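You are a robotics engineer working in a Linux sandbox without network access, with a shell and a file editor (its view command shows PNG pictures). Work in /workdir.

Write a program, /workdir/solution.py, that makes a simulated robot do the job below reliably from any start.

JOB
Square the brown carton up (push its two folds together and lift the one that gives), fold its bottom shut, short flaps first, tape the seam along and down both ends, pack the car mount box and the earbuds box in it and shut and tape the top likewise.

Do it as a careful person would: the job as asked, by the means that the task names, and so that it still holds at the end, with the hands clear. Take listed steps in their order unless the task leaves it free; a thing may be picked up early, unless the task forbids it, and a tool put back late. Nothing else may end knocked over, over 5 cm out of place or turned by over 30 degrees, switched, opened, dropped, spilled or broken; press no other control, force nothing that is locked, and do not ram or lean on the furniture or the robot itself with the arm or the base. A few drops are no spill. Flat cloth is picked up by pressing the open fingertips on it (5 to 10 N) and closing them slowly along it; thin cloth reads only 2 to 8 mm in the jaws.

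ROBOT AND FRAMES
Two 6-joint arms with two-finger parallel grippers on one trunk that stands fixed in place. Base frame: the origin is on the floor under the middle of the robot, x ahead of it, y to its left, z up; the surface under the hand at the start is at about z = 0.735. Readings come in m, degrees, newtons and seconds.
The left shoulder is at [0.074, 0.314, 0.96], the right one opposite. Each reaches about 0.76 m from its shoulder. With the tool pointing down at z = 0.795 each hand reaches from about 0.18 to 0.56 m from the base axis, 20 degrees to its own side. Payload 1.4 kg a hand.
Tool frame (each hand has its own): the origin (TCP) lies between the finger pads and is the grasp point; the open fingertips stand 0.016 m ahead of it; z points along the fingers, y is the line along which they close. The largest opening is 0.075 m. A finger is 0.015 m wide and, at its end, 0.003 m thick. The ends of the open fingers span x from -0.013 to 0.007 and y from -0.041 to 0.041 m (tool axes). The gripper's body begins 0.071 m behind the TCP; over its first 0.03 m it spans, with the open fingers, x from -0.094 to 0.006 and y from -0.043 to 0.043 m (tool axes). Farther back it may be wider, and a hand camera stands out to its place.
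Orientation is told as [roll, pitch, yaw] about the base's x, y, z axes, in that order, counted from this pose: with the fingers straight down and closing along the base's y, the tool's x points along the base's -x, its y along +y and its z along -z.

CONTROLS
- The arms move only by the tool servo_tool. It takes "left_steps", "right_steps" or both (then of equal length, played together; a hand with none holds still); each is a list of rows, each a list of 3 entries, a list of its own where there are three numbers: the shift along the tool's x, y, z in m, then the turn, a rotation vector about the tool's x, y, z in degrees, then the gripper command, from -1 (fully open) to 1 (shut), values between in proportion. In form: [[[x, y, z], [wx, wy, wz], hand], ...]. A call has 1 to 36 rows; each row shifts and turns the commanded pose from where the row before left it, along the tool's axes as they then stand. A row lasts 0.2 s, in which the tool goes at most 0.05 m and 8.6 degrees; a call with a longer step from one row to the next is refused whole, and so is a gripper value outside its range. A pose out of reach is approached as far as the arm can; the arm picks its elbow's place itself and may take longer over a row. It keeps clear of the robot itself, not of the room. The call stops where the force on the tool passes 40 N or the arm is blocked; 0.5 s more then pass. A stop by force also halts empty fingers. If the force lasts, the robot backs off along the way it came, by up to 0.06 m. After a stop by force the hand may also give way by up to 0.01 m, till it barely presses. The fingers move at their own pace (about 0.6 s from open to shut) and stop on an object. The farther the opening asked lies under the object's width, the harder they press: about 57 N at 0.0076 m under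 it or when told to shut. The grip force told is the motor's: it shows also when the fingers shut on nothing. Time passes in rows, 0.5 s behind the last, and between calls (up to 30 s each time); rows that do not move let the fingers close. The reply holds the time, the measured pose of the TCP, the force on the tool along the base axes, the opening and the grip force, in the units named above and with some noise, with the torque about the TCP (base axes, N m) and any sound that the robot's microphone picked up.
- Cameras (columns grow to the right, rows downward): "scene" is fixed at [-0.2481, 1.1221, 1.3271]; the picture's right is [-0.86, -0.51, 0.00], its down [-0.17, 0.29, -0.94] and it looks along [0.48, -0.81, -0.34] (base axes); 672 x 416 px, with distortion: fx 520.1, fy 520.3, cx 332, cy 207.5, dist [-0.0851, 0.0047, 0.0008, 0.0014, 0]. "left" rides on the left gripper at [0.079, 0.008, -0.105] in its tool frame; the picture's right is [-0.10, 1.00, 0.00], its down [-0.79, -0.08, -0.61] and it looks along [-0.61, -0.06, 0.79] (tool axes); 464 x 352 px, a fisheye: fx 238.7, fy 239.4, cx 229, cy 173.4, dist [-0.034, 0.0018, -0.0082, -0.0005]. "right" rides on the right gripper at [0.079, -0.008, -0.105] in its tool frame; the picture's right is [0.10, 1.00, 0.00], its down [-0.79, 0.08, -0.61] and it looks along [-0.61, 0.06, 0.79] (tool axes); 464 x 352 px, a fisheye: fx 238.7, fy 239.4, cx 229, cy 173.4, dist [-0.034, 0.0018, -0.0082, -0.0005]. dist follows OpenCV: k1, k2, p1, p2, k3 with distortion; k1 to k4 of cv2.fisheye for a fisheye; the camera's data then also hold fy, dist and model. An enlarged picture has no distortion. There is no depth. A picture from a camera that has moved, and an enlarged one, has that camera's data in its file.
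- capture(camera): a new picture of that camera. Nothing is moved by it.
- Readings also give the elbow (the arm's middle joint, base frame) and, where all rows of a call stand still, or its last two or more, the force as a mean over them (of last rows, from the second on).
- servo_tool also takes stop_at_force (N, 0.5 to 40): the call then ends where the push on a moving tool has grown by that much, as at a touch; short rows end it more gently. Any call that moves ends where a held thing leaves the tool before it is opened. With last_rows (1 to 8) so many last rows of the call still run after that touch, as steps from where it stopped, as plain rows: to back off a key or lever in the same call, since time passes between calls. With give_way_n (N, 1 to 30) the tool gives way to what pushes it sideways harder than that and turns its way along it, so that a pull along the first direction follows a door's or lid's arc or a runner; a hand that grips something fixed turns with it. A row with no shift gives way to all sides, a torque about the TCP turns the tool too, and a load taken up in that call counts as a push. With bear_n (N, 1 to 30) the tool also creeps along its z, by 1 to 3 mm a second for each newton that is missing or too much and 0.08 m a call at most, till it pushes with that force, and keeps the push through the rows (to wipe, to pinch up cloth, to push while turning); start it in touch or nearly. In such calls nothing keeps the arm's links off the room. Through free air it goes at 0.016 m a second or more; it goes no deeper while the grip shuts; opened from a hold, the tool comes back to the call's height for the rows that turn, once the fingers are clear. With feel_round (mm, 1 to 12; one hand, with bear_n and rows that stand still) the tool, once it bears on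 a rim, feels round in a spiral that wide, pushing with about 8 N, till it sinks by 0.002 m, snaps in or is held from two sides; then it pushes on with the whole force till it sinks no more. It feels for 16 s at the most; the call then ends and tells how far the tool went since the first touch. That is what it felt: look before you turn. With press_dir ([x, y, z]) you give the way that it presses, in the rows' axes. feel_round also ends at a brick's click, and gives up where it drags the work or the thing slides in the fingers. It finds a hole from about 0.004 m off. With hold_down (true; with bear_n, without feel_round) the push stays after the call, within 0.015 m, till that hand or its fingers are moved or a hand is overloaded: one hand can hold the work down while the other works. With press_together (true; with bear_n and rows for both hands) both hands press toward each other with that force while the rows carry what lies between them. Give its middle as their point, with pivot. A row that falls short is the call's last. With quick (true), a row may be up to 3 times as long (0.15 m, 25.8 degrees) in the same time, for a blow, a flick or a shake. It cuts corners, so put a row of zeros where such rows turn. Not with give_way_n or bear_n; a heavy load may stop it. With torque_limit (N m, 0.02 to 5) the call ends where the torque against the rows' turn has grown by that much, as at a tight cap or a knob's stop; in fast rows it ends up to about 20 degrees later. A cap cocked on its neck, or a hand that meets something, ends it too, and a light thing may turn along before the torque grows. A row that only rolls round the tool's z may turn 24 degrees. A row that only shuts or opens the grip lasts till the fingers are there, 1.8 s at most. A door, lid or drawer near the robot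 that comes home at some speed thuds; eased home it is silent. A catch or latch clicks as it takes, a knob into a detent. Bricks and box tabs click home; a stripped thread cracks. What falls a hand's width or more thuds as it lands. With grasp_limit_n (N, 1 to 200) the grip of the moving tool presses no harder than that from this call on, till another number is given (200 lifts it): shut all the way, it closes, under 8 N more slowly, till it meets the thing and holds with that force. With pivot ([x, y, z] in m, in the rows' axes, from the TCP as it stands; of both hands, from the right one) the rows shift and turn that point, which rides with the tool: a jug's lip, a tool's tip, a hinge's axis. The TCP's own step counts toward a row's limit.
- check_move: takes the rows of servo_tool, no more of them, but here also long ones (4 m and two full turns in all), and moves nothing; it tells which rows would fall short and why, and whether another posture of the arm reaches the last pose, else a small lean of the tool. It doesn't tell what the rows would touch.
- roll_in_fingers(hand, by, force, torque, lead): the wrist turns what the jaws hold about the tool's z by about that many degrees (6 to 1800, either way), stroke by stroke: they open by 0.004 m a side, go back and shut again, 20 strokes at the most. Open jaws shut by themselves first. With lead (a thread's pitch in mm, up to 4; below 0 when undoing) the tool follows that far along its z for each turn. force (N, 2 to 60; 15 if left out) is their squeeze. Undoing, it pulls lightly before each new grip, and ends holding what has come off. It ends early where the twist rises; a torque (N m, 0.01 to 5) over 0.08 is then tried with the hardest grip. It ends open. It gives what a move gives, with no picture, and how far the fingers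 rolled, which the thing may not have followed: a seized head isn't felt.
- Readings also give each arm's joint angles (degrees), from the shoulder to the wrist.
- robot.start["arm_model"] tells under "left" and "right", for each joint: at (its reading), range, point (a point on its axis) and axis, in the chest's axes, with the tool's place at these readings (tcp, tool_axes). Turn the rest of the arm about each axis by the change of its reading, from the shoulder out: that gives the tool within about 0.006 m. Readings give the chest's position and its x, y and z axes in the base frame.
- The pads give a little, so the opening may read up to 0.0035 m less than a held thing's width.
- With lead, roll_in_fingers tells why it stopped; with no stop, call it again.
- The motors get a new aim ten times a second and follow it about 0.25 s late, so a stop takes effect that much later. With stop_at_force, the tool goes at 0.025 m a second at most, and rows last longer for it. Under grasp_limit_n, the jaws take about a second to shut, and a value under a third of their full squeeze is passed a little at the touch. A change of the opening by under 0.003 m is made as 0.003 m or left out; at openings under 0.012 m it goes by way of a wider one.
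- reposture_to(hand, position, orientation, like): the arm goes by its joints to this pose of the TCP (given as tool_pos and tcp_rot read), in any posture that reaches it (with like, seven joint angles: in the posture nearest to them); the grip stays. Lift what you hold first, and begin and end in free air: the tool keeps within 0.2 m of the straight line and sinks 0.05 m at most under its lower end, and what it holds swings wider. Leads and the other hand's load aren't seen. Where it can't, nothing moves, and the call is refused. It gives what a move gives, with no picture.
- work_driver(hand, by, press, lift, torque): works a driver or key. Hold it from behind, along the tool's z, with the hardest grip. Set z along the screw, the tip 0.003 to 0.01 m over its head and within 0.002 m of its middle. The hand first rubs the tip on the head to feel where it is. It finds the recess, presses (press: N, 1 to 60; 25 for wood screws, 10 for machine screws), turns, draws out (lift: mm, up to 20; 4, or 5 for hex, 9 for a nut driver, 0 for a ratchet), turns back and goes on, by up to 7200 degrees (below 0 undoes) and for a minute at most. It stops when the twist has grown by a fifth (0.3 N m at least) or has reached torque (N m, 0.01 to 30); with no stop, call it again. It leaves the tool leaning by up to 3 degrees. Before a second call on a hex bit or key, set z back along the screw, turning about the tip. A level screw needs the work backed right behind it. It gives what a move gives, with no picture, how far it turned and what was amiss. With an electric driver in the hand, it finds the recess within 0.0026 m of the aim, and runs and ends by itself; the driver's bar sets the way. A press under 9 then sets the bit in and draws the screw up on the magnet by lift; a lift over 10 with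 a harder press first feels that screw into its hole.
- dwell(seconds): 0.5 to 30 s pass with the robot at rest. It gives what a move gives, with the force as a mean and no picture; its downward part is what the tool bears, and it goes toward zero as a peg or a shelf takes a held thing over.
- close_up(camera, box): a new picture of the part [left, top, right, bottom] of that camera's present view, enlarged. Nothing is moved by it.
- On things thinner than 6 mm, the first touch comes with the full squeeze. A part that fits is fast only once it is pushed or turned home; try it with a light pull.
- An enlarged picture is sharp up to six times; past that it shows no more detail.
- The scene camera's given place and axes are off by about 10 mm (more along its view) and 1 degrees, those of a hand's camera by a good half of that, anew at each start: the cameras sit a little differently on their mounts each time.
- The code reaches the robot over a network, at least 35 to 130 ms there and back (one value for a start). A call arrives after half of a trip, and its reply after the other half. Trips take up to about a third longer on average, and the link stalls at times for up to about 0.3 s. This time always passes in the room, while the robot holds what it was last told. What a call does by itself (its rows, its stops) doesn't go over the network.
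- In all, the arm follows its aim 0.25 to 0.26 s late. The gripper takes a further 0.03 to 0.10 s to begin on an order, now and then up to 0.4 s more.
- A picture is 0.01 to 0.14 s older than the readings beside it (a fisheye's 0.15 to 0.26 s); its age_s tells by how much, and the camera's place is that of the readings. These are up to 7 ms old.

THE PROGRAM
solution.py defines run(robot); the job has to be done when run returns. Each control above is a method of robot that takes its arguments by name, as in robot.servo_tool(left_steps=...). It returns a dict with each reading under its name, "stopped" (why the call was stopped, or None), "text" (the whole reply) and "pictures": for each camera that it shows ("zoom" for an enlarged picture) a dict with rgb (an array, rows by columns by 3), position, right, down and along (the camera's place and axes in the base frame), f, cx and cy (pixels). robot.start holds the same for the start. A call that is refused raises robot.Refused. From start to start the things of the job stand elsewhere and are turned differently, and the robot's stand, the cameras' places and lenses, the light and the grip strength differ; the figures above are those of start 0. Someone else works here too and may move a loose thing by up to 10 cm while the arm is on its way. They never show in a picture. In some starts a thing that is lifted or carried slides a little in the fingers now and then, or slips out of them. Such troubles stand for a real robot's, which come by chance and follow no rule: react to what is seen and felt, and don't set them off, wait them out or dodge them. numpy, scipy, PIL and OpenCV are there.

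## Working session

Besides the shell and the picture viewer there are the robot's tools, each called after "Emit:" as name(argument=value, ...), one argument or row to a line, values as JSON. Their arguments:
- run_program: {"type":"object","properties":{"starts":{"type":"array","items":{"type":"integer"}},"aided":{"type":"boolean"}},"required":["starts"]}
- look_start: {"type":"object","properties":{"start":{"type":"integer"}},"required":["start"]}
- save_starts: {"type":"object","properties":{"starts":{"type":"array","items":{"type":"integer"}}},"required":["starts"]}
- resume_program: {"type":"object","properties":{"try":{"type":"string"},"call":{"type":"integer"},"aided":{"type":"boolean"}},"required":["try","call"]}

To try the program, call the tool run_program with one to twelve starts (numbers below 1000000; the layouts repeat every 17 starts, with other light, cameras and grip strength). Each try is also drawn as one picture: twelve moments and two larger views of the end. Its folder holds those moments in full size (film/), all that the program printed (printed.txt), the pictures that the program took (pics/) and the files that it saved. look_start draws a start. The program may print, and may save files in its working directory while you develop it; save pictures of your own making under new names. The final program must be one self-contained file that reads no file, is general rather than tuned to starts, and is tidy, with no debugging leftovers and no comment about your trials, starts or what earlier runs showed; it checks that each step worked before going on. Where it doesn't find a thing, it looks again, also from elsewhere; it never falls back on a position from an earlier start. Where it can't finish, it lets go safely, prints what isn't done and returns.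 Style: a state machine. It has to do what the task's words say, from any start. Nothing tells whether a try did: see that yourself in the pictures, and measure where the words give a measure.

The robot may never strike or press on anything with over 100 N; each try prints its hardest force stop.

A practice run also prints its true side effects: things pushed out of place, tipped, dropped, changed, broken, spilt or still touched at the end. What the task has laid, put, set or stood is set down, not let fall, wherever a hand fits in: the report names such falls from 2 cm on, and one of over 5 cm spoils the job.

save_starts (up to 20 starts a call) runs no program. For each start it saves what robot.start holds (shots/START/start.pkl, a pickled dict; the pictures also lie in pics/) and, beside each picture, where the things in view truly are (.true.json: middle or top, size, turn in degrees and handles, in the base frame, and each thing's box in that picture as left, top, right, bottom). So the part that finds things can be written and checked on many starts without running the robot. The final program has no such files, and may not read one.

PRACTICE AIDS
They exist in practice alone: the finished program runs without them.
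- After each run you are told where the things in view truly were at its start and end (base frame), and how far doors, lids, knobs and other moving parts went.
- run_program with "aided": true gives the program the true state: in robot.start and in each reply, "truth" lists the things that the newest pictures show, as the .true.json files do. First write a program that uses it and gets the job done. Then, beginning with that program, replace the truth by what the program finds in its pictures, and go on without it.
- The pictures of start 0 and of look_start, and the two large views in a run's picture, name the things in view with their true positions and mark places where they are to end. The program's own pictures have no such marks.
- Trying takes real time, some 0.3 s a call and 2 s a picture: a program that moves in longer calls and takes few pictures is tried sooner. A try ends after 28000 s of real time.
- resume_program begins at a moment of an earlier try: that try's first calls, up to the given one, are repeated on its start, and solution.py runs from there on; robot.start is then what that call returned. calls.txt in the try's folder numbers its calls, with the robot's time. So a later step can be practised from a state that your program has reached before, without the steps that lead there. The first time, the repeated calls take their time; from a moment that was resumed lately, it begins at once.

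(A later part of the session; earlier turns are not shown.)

```bash
cd /workdir; for f in e4 e13 e29 e30 e31 e15 e25 e27; do echo "#### $f"; cat src/$f.py; done; sed -n 150,230p src/x_lib.py
```

```text
#### e4
def square(b):
    RL=rpy(-35,0,0); RR=rpy(22,0,0)
    x=0.435; yl,yr=0.102,-0.272
    via(b,left=[(*tip(A(x,yl+.025,.83),RL),1),(*tip(A(x,yl+.025,.76),RL),1)],right=[(*tip(A(x,yr-.025,.83),RR),1),(*tip(A(x,yr-.025,.76),RR),1)])
    via(b,v=.01,left=[(*tip(A(x,yl+.025,.735),RL),1),(*tip(A(x,yl-.015,.735),RL),1),(*tip(A(x,yl-.025,.735),RL),1)],right=[(*tip(A(x,yr-.025,.735),RR),1),(*tip(A(x,yr+.02,.737),RR),1),(*tip(A(x,yr+.05,.78),RR),1)])
    for k in range(1,9):
        b.go2((*tip(A(x,yl-.025-.006*k,.735),RL),1),(*tip(A(x,yr+.05+.015*k,.78+.008*k),RR),1),v=.008)
        d=np.linalg.norm(b.pose('left')[0]-b.pose('right')[0]); b.show('k%d d=%.3f'%(k,d),['right'])
        if d<0.35: break
    c,R,a=st(b,'popped')
    B=c+R@A(.112-.0765*np.cos(np.radians(a)),0,-.0765*np.sin(np.radians(a)))
    for top in (90,100,115):
        def P(a): t=np.radians(a); return A(x,B[1]-.13*np.cos(t)-.002,.743+.13*np.sin(t))
        RR=rpy(30,-5,0)
        via(b,v=.015,left=[(*tip(A(x,B[1]+.222,.736),rpy(-35-max(0,top-95),0,0)),1)]*2,right=[(*tip(P(top-15),RR),1),(*tip(P(top),RR),1)]); st(b,'push')
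        b.go('right',*tip(P(top)+A(0,-.05,0),RR)); c,R,a=st(b,'rel')
        if a>87: break
def flip(b,th0,th1,z1,zc=.90):
    c,R,a=box_pose(b); S=(('left',1),('right',-1))
    g=lambda th:30+max(0,15-th)*1.0
    jgo(b,**{h:(*clamp_pose(c+A(0,0,.05),th0,sg,.18,g(th0)),-1) for h,sg in S})
    via(b,**{h:[(*clamp_pose(c,th0,sg,.14,g(th0)),-1)] for h,sg in S})
    via(b,v=.008,**{h:[(*clamp_pose(c,th0,sg,.088,g(th0)),-1)] for h,sg in S}); b.show('clamp'); st(b,'clamp')
    W={h:[] for h,_ in S}
    for k in np.linspace(0,1,7)[1:]:
        th=th0+(th1-th0)*k; cc=A(.43,0,0)*k+c*(1-k); cc[2]=.741+.127*abs(np.sin(np.radians(th)))+.079*abs(np.cos(np.radians(th)))+.015
        for h,sg in S: W[h].append((*clamp_pose(cc,th,sg,.088,g(th)),-1))
    via(b,v=.02,w=5,**W); st(b,'turned')
    cc[2]=z1-.012
    via(b,v=.008,**{h:[(*clamp_pose(cc,th,sg,.088,g(th)),-1),(*clamp_pose(cc,th,sg,.14,g(th)),-1)] for h,sg in S}); st(b,'set')
def run(robot):
    b = Bot(robot)
    square(b)
    via(b,left=[(*tip(A(.42,.19,.85),rpy(-35,0,0)),1)],right=[(*tip(A(.42,-.2,.88),rpy(30,0,0)),1)]); st(b)
    flip(b,0,90,.868)
    c,R,a=box_pose(b); S=(('left',1),('right',-1)); u=-R[:,0]; u[2]=0; u=unit(u); up=A(0,0,1)
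    def P(sg,a,r=.055):
        t=np.radians(a); ga=np.radians(55-max(0,a-30)*.3)
        Rr=frame(-sg*u*np.sin(ga)-up*np.cos(ga),x=sg*u)
        return (*tip(c+sg*u*(.112-r*np.sin(t)+.004*np.cos(t))+up*(.047+r*np.cos(t)+.004*np.sin(t)),Rr),1)
    jgo(b,**{h:(P(sg,-20)[0]+sg*u*.03,*P(sg,-20)[1:]) for h,sg in S})
    for top in (45,90,130):
        via(b,v=.015,**{h:[P(sg,a) for a in np.arange(-15,top+1,15)]+[P(sg,top)] for h,sg in S}); b.show(); st(b,'push%d'%top)
        via(b,**{h:[P(sg,a) for a in np.arange(top,-20,-30)]+[P(sg,-20)] for h,sg in S}); st(b,'rel')
    robot.dwell(seconds=4); st(b,'later')
#### e13
S=(('left',1),('right',-1)); UP=A(0,0,1)
def shortP(c,R,sg,ang,r=.05,roll=30,pit=-28):
    u=unit(-R[:,0]*[1,1,0]); n=u*sg
    t=np.radians(ang); H=c+sg*u*.112+UP*.047
    return (*tip(H+n*(-r*np.sin(t)+.004*np.cos(t))+UP*(r*np.cos(t)+.004*np.sin(t)),rv(np.cross(u,UP)*-sg*roll)@rpy(0,pit,0)),1)
def overbend(b,hold):
    c,R,a=box_pose(b); f=c-R@A(.0765*np.cos(np.radians(a)),0,.0765*np.sin(np.radians(a)))
    P=lambda t,d:(*tip(f+R@A(.03+.153*np.cos(np.radians(t)),0,.153*np.sin(np.radians(t))+d),rpy(15,-12,0)),1)
    jgo(b,right=(A(.36,-.22,.99),rpy(0,-30,0),1),left=(A(.35,.40,.98),rpy(0,-10,0),-1))
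    via(b,right=[P(a,.04)]); via(b,v=.012,right=[P(a,-.01),P(100,-.012),P(115,-.012),P(135,-.018)]); b.show('',['right']); st(b,'bent')
    b.r.dwell(seconds=hold)
    via(b,v=.008,right=[P(115,0),P(100,.004),P(90,.02),P(90,.06)]); st(b,'rel'); b.r.dwell(seconds=3); st(b,'later')
def flip(b):
    c,R,a=box_pose(b); yaw=np.degrees(np.arctan2(R[1,1],R[0,1]))
    p,Rr=flap_pinch(c,0,-22,30,-1,yaw)
    jgo(b,right=(p-Rr[:,2]*.06+A(0,0,.05),Rr,-1))
    via(b,right=[(p-Rr[:,2]*.06+A(0,0,-.02),Rr,-1)])
    via(b,v=.015,right=[(p+A(0,0,-.012),Rr,-1),(p,Rr,-1)])
    b.go('right',g=1,n=5); st(b,'shut')
    def W(th,foot,ph,dz,g):
        t=np.radians(th); return (*flap_pinch(tipped(foot-.127*np.cos(t)+.0765*np.sin(t),c[1] if th<46 else -.03,th)+UP*dz,th,ph,40,-1,yaw),g)
    via(b,v=.015,w=4,right=[W(20,.52,-18,0,1),W(45,.43,-15,.01,1),W(50,.35,-15,.012,1)]); st(b,'hang')
    via(b,v=.015,w=4,right=[W(50,.35,-15,-.012,1),W(72,.35,-5,-.01,1)]); st(b,'72')
    b.go('right',g=.45,n=3); st(b,'loose')
    via(b,v=.01,w=4,right=[W(82,.35,5,0,.45),W(92,.35,12,0,.45)]); st(b,'90')
    p,Rr=b.cmd['right']; b.go('right',p-Rr[:,2]*.08+UP*.01); st(b,'clear')
def run(robot):
    b = Bot(robot); st(b,'s0'); overbend(b,20); flip(b)
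    c,R,a=box_pose(b)
    P=lambda sg,ang,r=.05: shortP(c,R,sg,ang,r,roll=35-max(0,ang)*.2,pit=-22)
    jgo(b,right=(A(.42,-.2,1.08),rpy(30,-45,0),1),left=(A(.42,.25,1.05),rpy(-30,-40,0),1))
    jgo(b,**{h:(P(sg,-20)[0]+A(0,sg*.02,0),*P(sg,-20)[1:]) for h,sg in S})
    for top in (45,90,125):
        via(b,v=.015,**{h:[P(sg,x) for x in np.arange(-15,top+1,15)]+[P(sg,top)] for h,sg in S}); b.show(); st(b,'push%d'%top)
        if b.truth['left bottom flap']['now']<15: return
        via(b,**{h:[P(sg,x) for x in np.arange(top,-20,-30)]+[P(sg,-20)] for h,sg in S}); c,R,a=st(b,'rel')
    robot.dwell(seconds=4); st(b,'later')
#### e29
def lean(u,sg,be,pit=0):
    return turn(u*-pit)@frame(-sg*u*sin(be)-UP*cos(be),x=sg*u)
def run(robot):
    b=Body(robot); restore(b); L,Rt=b.arms
    for a in b.arms: b.anchor(a)
    c,R,_=st(b,'s0'); u=unit(level(-R[:,0]))
    def P(a,ang,r=.055,d=.005,be=25,M=0):
        n=u*a.side; m=n*cos(ang)+UP*sin(ang)
        return Goal(c+n*.112+UP*.047+r*(-n*sin(ang)+UP*cos(ang))+d*m,lean(u,a.side,be,10),SHUT,-m*M/r)
    b.move({a:P(a,40,d=.04,be=35) for a in b.arms},by_joints=True)
    for hold in (0,10,20,30,60):
        b.move({a:[P(a,x,be=be,M=.35) for x,be in ((60,30),(85,25),(110,20),(130,15))] for a in b.arms},.06); st(b,'pushed'); show(b,'')
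        for k in range(0,hold,30): b.wait(min(hold,30))
        st(b,'held %d'%hold)
        b.move({a:[P(a,x,be=be,d=d) for x,be,d in ((110,20,.01),(85,25,.02),(60,30,.03))] for a in b.arms},.1); c,R,_=st(b,'rel'); u=unit(level(-R[:,0]))
    b.wait(30); cap(b); st(b,'later')
#### e30
def lean(u,sg,be,pit=0):
    return turn(u*-pit)@frame(-sg*u*sin(be)-UP*cos(be),x=sg*u)
def run(robot):
    b=Body(robot); restore(b); L,Rt=b.arms
    for a in b.arms: b.anchor(a)
    c,R,_=st(b,'s0'); u=unit(level(-R[:,0]))
    def P(a,ang,r=.055,d=.005,be=25,M=0):
        n=u*a.side; m=n*cos(ang)+UP*sin(ang)
        return Goal(c+n*.112+UP*.047+r*(-n*sin(ang)+UP*cos(ang))+d*m,lean(u,a.side,be,10),SHUT,-m*M/r)
    b.move({a:P(a,40,d=.04,be=35) for a in b.arms},by_joints=True)
    want={L:124,Rt:118}; aim={L:108,Rt:112}
    for hold in (10,10,30,60):
        b.move({a:[P(a,x,be=be,M=.15) for x,be in ((60,30),(85,25),(aim[a],20))] for a in b.arms},.06)
        for k in range(3):
            f=true_carton(b)[3]; err={a:want[a]-f.get(a.name[0]+'b',want[a]) for a in b.arms}
            if max(err.values())<3: break
            for a in b.arms: aim[a]+=max(0,err[a])*.9
            b.move({a:P(a,aim[a],be=20,M=.15) for a in b.arms},.06)
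        st(b,'pushed'); print(aim[L],aim[Rt])
        for k in range(0,hold,30): b.wait(min(hold,30))
        st(b,'held %d'%hold)
        b.move({a:[P(a,x,be=be,d=d) for x,be,d in ((100,20,.01),(80,25,.02),(55,30,.03))] for a in b.arms},.1); c,R,_=st(b,'rel'); u=unit(level(-R[:,0]))
        for a in b.arms: aim[a]-=4
    b.wait(20); cap(b); st(b,'later')
#### e31
def lean(u,sg,be,pit=0):
    return turn(u*-pit)@frame(-sg*u*sin(be)-UP*cos(be),x=sg*u)
def run(robot):
    b=Body(robot); restore(b); L,Rt=b.arms
    c,R,_=st(b,'s0'); u=unit(level(-R[:,0])); w=cross(u,UP)
    def P(a,ang,y=0,r=.06,d=.005,M=0,dz=0):
        n=w*-a.side; m=n*cos(ang)+UP*sin(ang)
        return Goal(c+n*.0765+UP*(.051+dz)+u*a.side*y+r*(-n*sin(ang)+UP*cos(ang))+d*m,lean(u,a.side,45,max(5,20-ang*.2) if a.side<0 else 0),SHUT,-m*M/r)
    def ang(a):
        d=a.pose()[0]-c-UP*.051; return atan2(.0765-d@w*-a.side,d[2])+4
    b.move({a:[P(a,0,.16,d=-.05,dz=.02),P(a,0,.16,d=.04),P(a,0,.01,d=.03)] for a in b.arms}); show(b,'beside')
    for M in (.2,.3,.4,.5,.6,.7,.8,.9,1.0,1.1,1.2,1.3):
        x={a:min(90,max(5,ang(a)+10)) for a in b.arms}
        b.move({a:P(a,x[a],.045*max(0,x[a]-30)/60,M=M) for a in b.arms},.06); st(b,'M %.1f aim %d %d'%(M,x[L],x[Rt]))
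        f=true_carton(b)[3]
        if min(f.get('fb',0),f.get('kb',0))>80: break
    show(b,'end')
#### e15
S=(('left',1),('right',-1)); UP=A(0,0,1); T2=np.diag([1.,-1,-1])
def lean(u,sg,be,pit=0):
    w=np.cross(u,UP); return rv(u*-pit)@frame(-sg*u*np.sin(np.radians(be))-UP*np.cos(np.radians(be)),x=sg*u)
def longP(c,u,sg,ang,y,r=.055,d=.005,be=45,M=0):
    t=np.radians(ang); n=np.cross(u,UP)*-sg; m=n*np.cos(t)+UP*np.sin(t)
    p,R=tip(c+n*.0765+UP*.051+u*sg*y+r*(-n*np.sin(t)+UP*np.cos(t))+d*m,lean(u,sg,be,max(5,20-ang*.2) if sg<0 else 0))
    return (*bear('left' if sg>0 else 'right',p,R,-m*M/r),1)
def flaps(b): return {t['name'].replace('brown carton ',''):t['now'] for t in b.last['truth'] if 'now' in t}
def run(robot):
    b = Bot(robot); c,R,a=st(b,'s0'); u=unit(-R[:,0]*[1,1,0])
    def ang(h,sg):
        p,R=b.pose(h); d=p+R[:,2]*.016-c-UP*.051; n=np.cross(u,UP)*-sg; return np.degrees(np.arctan2(.0765-d@n,d[2]))+4
    for k in range(9):
        x={h:min(90,max(15,ang(h,sg)+15)) for h,sg in S}
        via(b,v=.015,**{h:[longP(c,u,sg,x[h],.045*max(0,x[h]-30)/60,r=.06,M=.62+.03*k)] for h,sg in S}); st(b,'long%d %d'%(x['left'],x['right']),None)
        if min(flaps(b).get(n+" bottom flap",90) for n in ("front","back"))>84: break
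    b.show()
    f=flaps(b)
    if min(f.get('front bottom flap',90),f.get('back bottom flap',90))<60: return
    robot.dwell(seconds=10)
    via(b,**{h:[longP(c,u,sg,x,y,d=d) for x,y,d in ((70,.05,.01),(60,.08,.07))] for h,sg in S}); c,R,a=st(b,'rel'); u=unit(-R[:,0]*[1,1,0])
    P=lambda dz,F:(*bear('left',*tip(c+u*.05+UP*(.053+dz),lean(u,1,40)),-UP*F),0.)
    jgo(b,right=(A(.36,-.35,1.0),rpy(0,-15,10),-1))
    via(b,v=.015,left=[P(.07,0),P(.03,4),P(0,15)]); b.show('',['left']); st(b,'held')
    c,t=A(.39,-.47,.77),dict(yaw=10)
    Rg=Rz(t['yaw']); p=c+Rg@A(.03,0,0); R=rpy(0,0,t['yaw'])
    via(b,right=[(p+A(0,0,.09),R,-1)])
    via(b,v=.015,right=[(p+A(0,0,-.006),R,-1)])
    b.go('right',g=1,n=5)
    p2=A(.385,-.505,.77); R=rpy(0,-2,62)
    via(b,v=.02,right=[(p+A(0,0,.05),rpy(0,0,t['yaw']),1),(p2+A(0,0,.05),R,1),(p2+A(0,0,0),R,1)])
    b.go('right',g=-1,n=4); b.go('right',p2+A(0,0,.09)); b.cap('right')
    c,t=gun_pose(b) if type(robot).__name__!='Mock' else (robot.body('gun')[0],dict(yaw=62))
    Rg=Rz(t['yaw']); p=c+Rg@A(.03,0,0); R=rpy(0,0,t['yaw']-180)
    jgo(b,right=(p+A(0,0,.09),R,-1))
    via(b,v=.015,right=[(p+A(0,0,-.006),R,-1)])
    b.go('right',g=1,n=5)
    via(b,v=.02,right=[(p+A(0,0,.24),Ry(-20)@R,1)])
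    c,R,a=box_pose(b)
    jgo(b,right=(*gun_tcp(c+A(0,-.18,.05),gun_frame(A(0,1,0),10,0),T=T2),1)); b.show('gun',['right']); st(b,'ready'); print(b.truth.get('red tape gun'))
#### e25
ROLL=vec(.1935,.034,0)
def lean(u,sg,be,pit=0):
    return turn(u*-pit)@frame(-sg*u*sin(be)-UP*cos(be),x=sg*u)
def gunR(u,psi):
    nose=-UP*cos(psi)-u*sin(psi); return frame(cross(u,UP),x=nose)
def true_roller(b):
    if 'red tape gun' not in b.fresh: cap(b)
    t=b.fresh.get('red tape gun')
    if not t: return None
    h=np.array(t['handles'][0]); d=np.array(t['centre'])-h; psi=atan2(-d[1],-d[2])-10.9
    return h+gunR(Y,psi)@vec(.2235,.034,0)+vec(d[0]*2.3,0,0)
class Stroke:
    def __init__(s,b): s.b=b; s.I=np.zeros(3); s.update()
    def update(s):
        s.c,R,a=st(s.b,'carton'); s.u=unit(level(-R[:,0])); s.e=s.c-s.u*.114+UP*.053; s.B=np.stack([s.u,UP,cross(s.u,UP)],1)
    def at(s): return (s.b.right.pose(ROLL)[0]-s.e)@s.B
    def step(s,x,z,psi,Fs=0,Fz=0,speed=.04,tag=''):
        b=s.b; m=s.at(); free=vec(x is not None,z is not None,1)
        t=vec(m[0] if x is None else x,m[1] if z is None else z,0); s.I*=free
        b.move({b.right:Goal(s.e+s.B@(t+s.I),gunR(s.u,psi),SHUT,s.u*Fs+UP*Fz,ROLL)},speed)
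        m=s.at(); s.I=np.clip(s.I+.6*(t-m)*free,-.03,.03)
        r=true_roller(b); c=true_carton(b); Rm=b.right.pose()[1]
        print(tag,b.time,'aim',(t*1000).round()[:2],psi,'F',Fs,Fz,'got',(m*1000).round(),'rot err',(rotvec(Rm@gunR(s.u,psi).T)@s.B).round(),'true',None if r is None else ((r-s.e)@s.B*1000).round(),'I',(s.I*1000).round(),'F',b.right.force@s.B.round(),'carton',((c[0]-s.c)@s.B*1000).round())
        return m
def run(robot):
    b=Body(robot); restore(b); L,Rt=b.arms; Rt.weight,Rt.weight_at=4.1,vec(.09,-.01,0)
    b.move({L:Goal(L.pose()[0]+vec(0,.06,.09),L.pose()[1])}); b.anchor(L); b.anchor(Rt)
    P=lambda y,z:Goal(vec(.44,y,z),lean(Y,1,40,10),OPEN)
    b.move({L:[P(.06,1.0),P(.04,.85),P(-.045,.85),P(0,.86),P(0,1.0)]})
    T=Stroke(b); c,u=T.c,T.u
    H=lambda dz,F:Goal(c+u*.05+UP*(.053+dz),lean(u,1,38,15),0.,-UP*F)
    b.move({L:H(.03,0),Rt:Goal(T.e-u*.04-UP*.045,gunR(u,-45),SHUT,ZERO,ROLL)}); show(b,'hover')
    b.move({L:[H(0,3),H(0,15)]},.05); show(b,'held',L); T.update()
    T.step(-.022,-.045,-45); m=T.step(-.012,-.045,-45,4,tag='wall')
    for z in (-.025,-.009): m=T.step(None,z,-45,4,2)
    s0=m[0]
    for k in range(6):
        m=T.step(s0+.002,.0+.005*k,-42+3*k,2.5,2,tag='corner'); T.I[0]=0
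        if m[0]>s0+.008: break
    T.step(s0+.02,m[1],-20,2,0)
    T.step(s0+.025,None,-10,3,-4,tag='top')
    for x in (.04,.06): T.step(x,None,0,3,-6)
    b.move({L:H(0,0)},.05); b.move({L:H(.06,0)})
    b.move({L:Goal(vec(.45,.45,1.05),rpy(0,-40,0),OPEN)},by_joints=True)
    for x,psi in ((.12,20),(.18,45),(.21,58)): m=T.step(x,None,psi,3,-5,speed=.06)
    z=m[1]
    for k in range(6):
        m=T.step(.222+.006*k,z-.002,62,2,-3,tag='far'); T.I[1]=0
        if m[1]<z-.007: break
    for k in range(1,6):
        m=T.step(None,z-.012-.011*k,66,-1,-3,tag='down')
    zoom_at(b,'scene',T.c+UP*.03+u*.1,45)
#### e27
def lean(u,sg,be,pit=0):
    return turn(u*-pit)@frame(-sg*u*sin(be)-UP*cos(be),x=sg*u)
def across(R):
    """the carton's horizontal axis that is nearest to y, half sizes along it and across it"""
    u=unit(level(R[:,0])); h=(.114,.0785)
    if abs(u[1])<abs(u[0]): u=cross(UP,u); h=h[::-1]
    return u*np.sign(u[1]),h
def spin(b):
    L,Rt=b.arms
    for k in range(2):
        c,R,a=st(b,'before'); u,(hl,hd)=across(R); n=cross(u,UP); top=c[2]+.053
        piv=lambda dz,F:Goal(level(c)+UP*(top+dz),lean(Y,1,30,15),SHUT,-UP*F)
        RR=lean(Y,-1,15,28)
        peg=lambda th,out=0,dz=0:Goal(level(c)+turn(UP*th)@(-n*(hd+.004+out)-u*(hl-.025))+UP*(top-.025+dz),RR,SHUT)
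        b.move({L:piv(.04,0),Rt:peg(0,.03,.07)},by_joints=True)
        b.move({L:piv(0,6),Rt:peg(0,.03)},.08); show(b,'ready')
        todo=wrap(180-atan2(u[1],u[0])-90,180)%180 if 0 else 180-atan2(u[1],u[0])
        b.move({Rt:[peg(t) for t in np.linspace(0,todo,10)]},.06); show(b,'turned'); st(b,'turned')
        b.move({L:piv(.04,0),Rt:peg(todo,.03)},.08); b.move({Rt:peg(todo,.03,.07)})
def flip(b,x1,z1):
    c,R,a=st(b,'before'); u=unit(level(R[:,0])); u*=np.sign(u[1])
    def G(arm,c,u,th,out,F,be):
        n=-u*arm.side; d=turn(u*(th-60))@-UP
        return Goal(c-n*(.114+out),frame(n*sin(be)+d*cos(be),x=-n),gap(.06),n*F)
    b.move({a:G(a,c+UP*.12,u,0,.05,0,45) for a in b.arms},by_joints=True)
    b.move({a:G(a,c,u,0,.03,0,45) for a in b.arms}); b.settle(*b.arms)
    b.move({a:[G(a,c,u,0,.003,0,45),G(a,c,u,0,.003,9,45)] for a in b.arms},.03); show(b,'clamp'); st(b,'clamp')
    e=vec(x1,-.05,z1); peak=.91 if z1>.8 else .865
    W=[(level(c+(e-c)*s)+UP*z,unit(u+(Y-u)*min(1,2*s+.2)),th,45+10*s) for s,z,th in ((0,c[2]+.025,0),(.25,peak,22),(.5,peak,45),(.75,(peak+z1+.03)/2,68),(1,z1+.025,90))]
    for w in W:
        b.move({a:G(a,w[0],w[1],w[2],.003,9,w[3]) for a in b.arms},.06); st(b,'at %d'%w[2]); print('  aim',w[0])
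    b.move({a:G(a,e-UP*.004,Y,90,.003,9,55) for a in b.arms},.03); st(b,'down'); show(b,'down')
    b.move({a:[G(a,e,Y,90,.003,0,55),G(a,e,Y,90,.04,0,55)] for a in b.arms},.05); st(b,'free')
    b.move({a:G(a,e+UP*.12,Y,45,.05,0,45) for a in b.arms})
def run(robot):
    b=Body(robot); restore(b); L,Rt=b.arms
    p,R=Rt.pose(ZERO)
    b.move({L:Goal(vec(.4,.48,1.0),rpy(0,-30,0),SHUT)},by_joints=True); b.anchor(L); b.move({Rt:Goal(p+UP*.08,R,at=ZERO)})
    b.move({Rt:Goal(vec(.46,-.3,1.18),frame(X,x=-UP*.9-Y*.4),at=ZERO)},by_joints=True)
    P=lambda dz:Goal(vec(.385,-.505,.77+dz),rpy(0,0,62-180),at=ZERO)
    b.move({Rt:Goal(*Rt.fk(vec(-35,5,100,20,90,60)),at=ZERO)},by_joints=True)
    b.move({Rt:P(.13)},by_joints=True); show(b,'over',Rt); b.move({Rt:P(.03)}); b.move({Rt:P(-.002)},.03); Rt.weight=0
    b.grip(Rt,OPEN); b.move({Rt:P(.12)}); cap(b,'right'); print(b.fresh.get('red tape gun'))
    spin(b)
    c,R,a=st(b,'spun')
    flip(b,.41,.82); flip(b,.40,.795)
        return p + R @ A(0.075*np.cos(a), 0, 0.075*np.sin(a)), R, np.degrees(a)
    T = {t['name'].replace('brown carton ', ''): t for t in b.last['truth']}
    a = next((T[k]['now'] if k != 'back wall' else 180-T[k]['now'] for k in ('right wall','left wall','back wall') if k in T), 90)
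    d = 0.0765*A(np.cos(np.radians(a)), 0, np.sin(np.radians(a)))
    mid = {'front': -d, 'back': d, 'left': A(-.112,0,0), 'right': A(.112,0,0)}
    M, P = [mid['front']], [T['brown carton']['centre']]
    for w, c in mid.items():
        if w+' wall' in T: M.append(c); P.append(T[w+' wall']['centre'])
        for e, sg in (('top', 1), ('bottom', -1)):
            if f'{w} {e} flap' in T: M.append(c + A(0, sg*(.051 if w in ('front','back') else .047), 0)); P.append(T[f'{w} {e} flap']['pivot'])
    M, P = np.array(M), np.array(P)
    R = Rot.align_vectors(P-P.mean(0), M-M.mean(0))[0].as_matrix()
    return P.mean(0) - R @ M.mean(0), R, a
def st(b, tag='', cam='scene'):
    if cam: b.cap(cam)
    c, R, a = box_pose(b); T = {t['name'].replace('brown carton ', ''): t for t in b.last['truth']}
    ab = lambda n: ''.join(w[0] for w in n.split()[:2]) if not n.startswith('back') else 'k'+n.split()[1][0]
    print(tag, 't=%.0f' % b.last['time_s'], 'c', c.round(3), 'x', R[:,0].round(2), 'top', R[:,1].round(2), 'wall %.0f' % a, ' '.join(f"{ab(n)}={t['now']:.0f}" for n, t in sorted(T.items()) if 'flap' in n and abs(t['now']) > .9))
    return c, R, a
def clamp_pose(c, th, sg, gap, ga=30):
    cc = Ry(th+212) @ A(0,0,1)*sg; R = frame(A(0,-sg,0), y=cc) @ Ry(-ga)
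    return tip(c + A(0, sg*gap, 0), R)
def gun_pose(b):
    t = b.truth['red tape gun']; return np.array(t['handles'][0]), t
def look_pose(target, R, d=0.2, off=15):
    """TCP pose from which the hand camera has target at distance d, off degrees from tool z toward the fingers"""
    o = np.radians(off); return np.array(target) - R @ A(0.079 - d*np.sin(o), 0, -0.105 + d*np.cos(o)), R
def zoom_at(b, cam, P, half=60):
    c = b.cap(cam); u, v = project(c, P)[0]; H, W = c['rgb'].shape[:2]
    u = np.clip(u, half, W-half); v = np.clip(v, half, H-half)
    return b.zoom(cam, [u-half, v-half, u+half, v+half])
ROLLER = A(.2235,-.034,0)
def gun_frame(t, psi, tilt=0):
    t = unit(t); d = A(0,0,-1); ca, sa = np.cos(np.radians(psi)), np.sin(np.radians(psi))
    X = d*ca - t*sa; Y = -t*ca - d*sa
    return rv(t*tilt) @ np.stack([X, Y, np.cross(X, Y)], 1)
def gun_tcp(P, G, gx=.03, T=np.diag([-1.,1,-1])): return np.array(P) + G @ (A(gx,0,0) - ROLLER), G @ T
BODY=np.array([(x,y,z) for x in(-.094,.006) for y in(-.043,.043) for z in(-.071,-.09)]+[(-.044+.031*np.cos(a),.031*np.sin(a),z) for a in np.arange(8)*np.pi/4 for z in(-.1,-.2)]+[(.087+x,y,-.116+z) for x in(-.016,.016) for y in(-.022,.022) for z in(-.016,.016)]+[(-.088,y,-.06) for y in (-.068,.068)])
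def margin(h,p,R):
    q,mm=ik(h,p,R);B=p+BODY@R.T
    return min(mm,np.hypot(np.maximum(B[:,0]-.15,0),np.maximum(B[:,2]-.87,0)).min()*1000-10,(B[:,2].min()-.745)*1000)
def flap_pinch(c,th,phi,be,sg,yaw=0,w=0,r=.048):
    M=Rz(yaw)@Ry(th); s=np.radians(phi); f=M@A(-np.cos(s),0,-np.sin(s)); m=M@A(-np.sin(s),0,np.cos(s)); b=np.radians(be)
    return c+M@A(-.051,w,.0765)+f*r, frame(-f*np.cos(b)+M[:,1]*np.sin(b),y=m*sg)
def tipped(x,y,th): return A(x,y,.741+.127*np.sin(np.radians(th))+.078*np.cos(np.radians(th)))
STIFF=A(80,80,80,11,11,11)
def bear(h,p,R,F,at=A(0,0,.016),more=()):
    """command under which the tool stands at (p,R) while it pushes with F at the point at (tool axes)"""
    q=ik(h,p,R)[0]; tau=np.zeros(6)
    for f,pt in ((F,at),*more):
        for i in range(6):
            p1,R1=fk(h,q+np.eye(6)[i]*.1); p0,R0_=fk(h,q); tau[i]+=(p1+R1@pt-p0-R0_@pt)@f/np.radians(.1)
    return fk(h,q+np.degrees(tau/STIFF))
```

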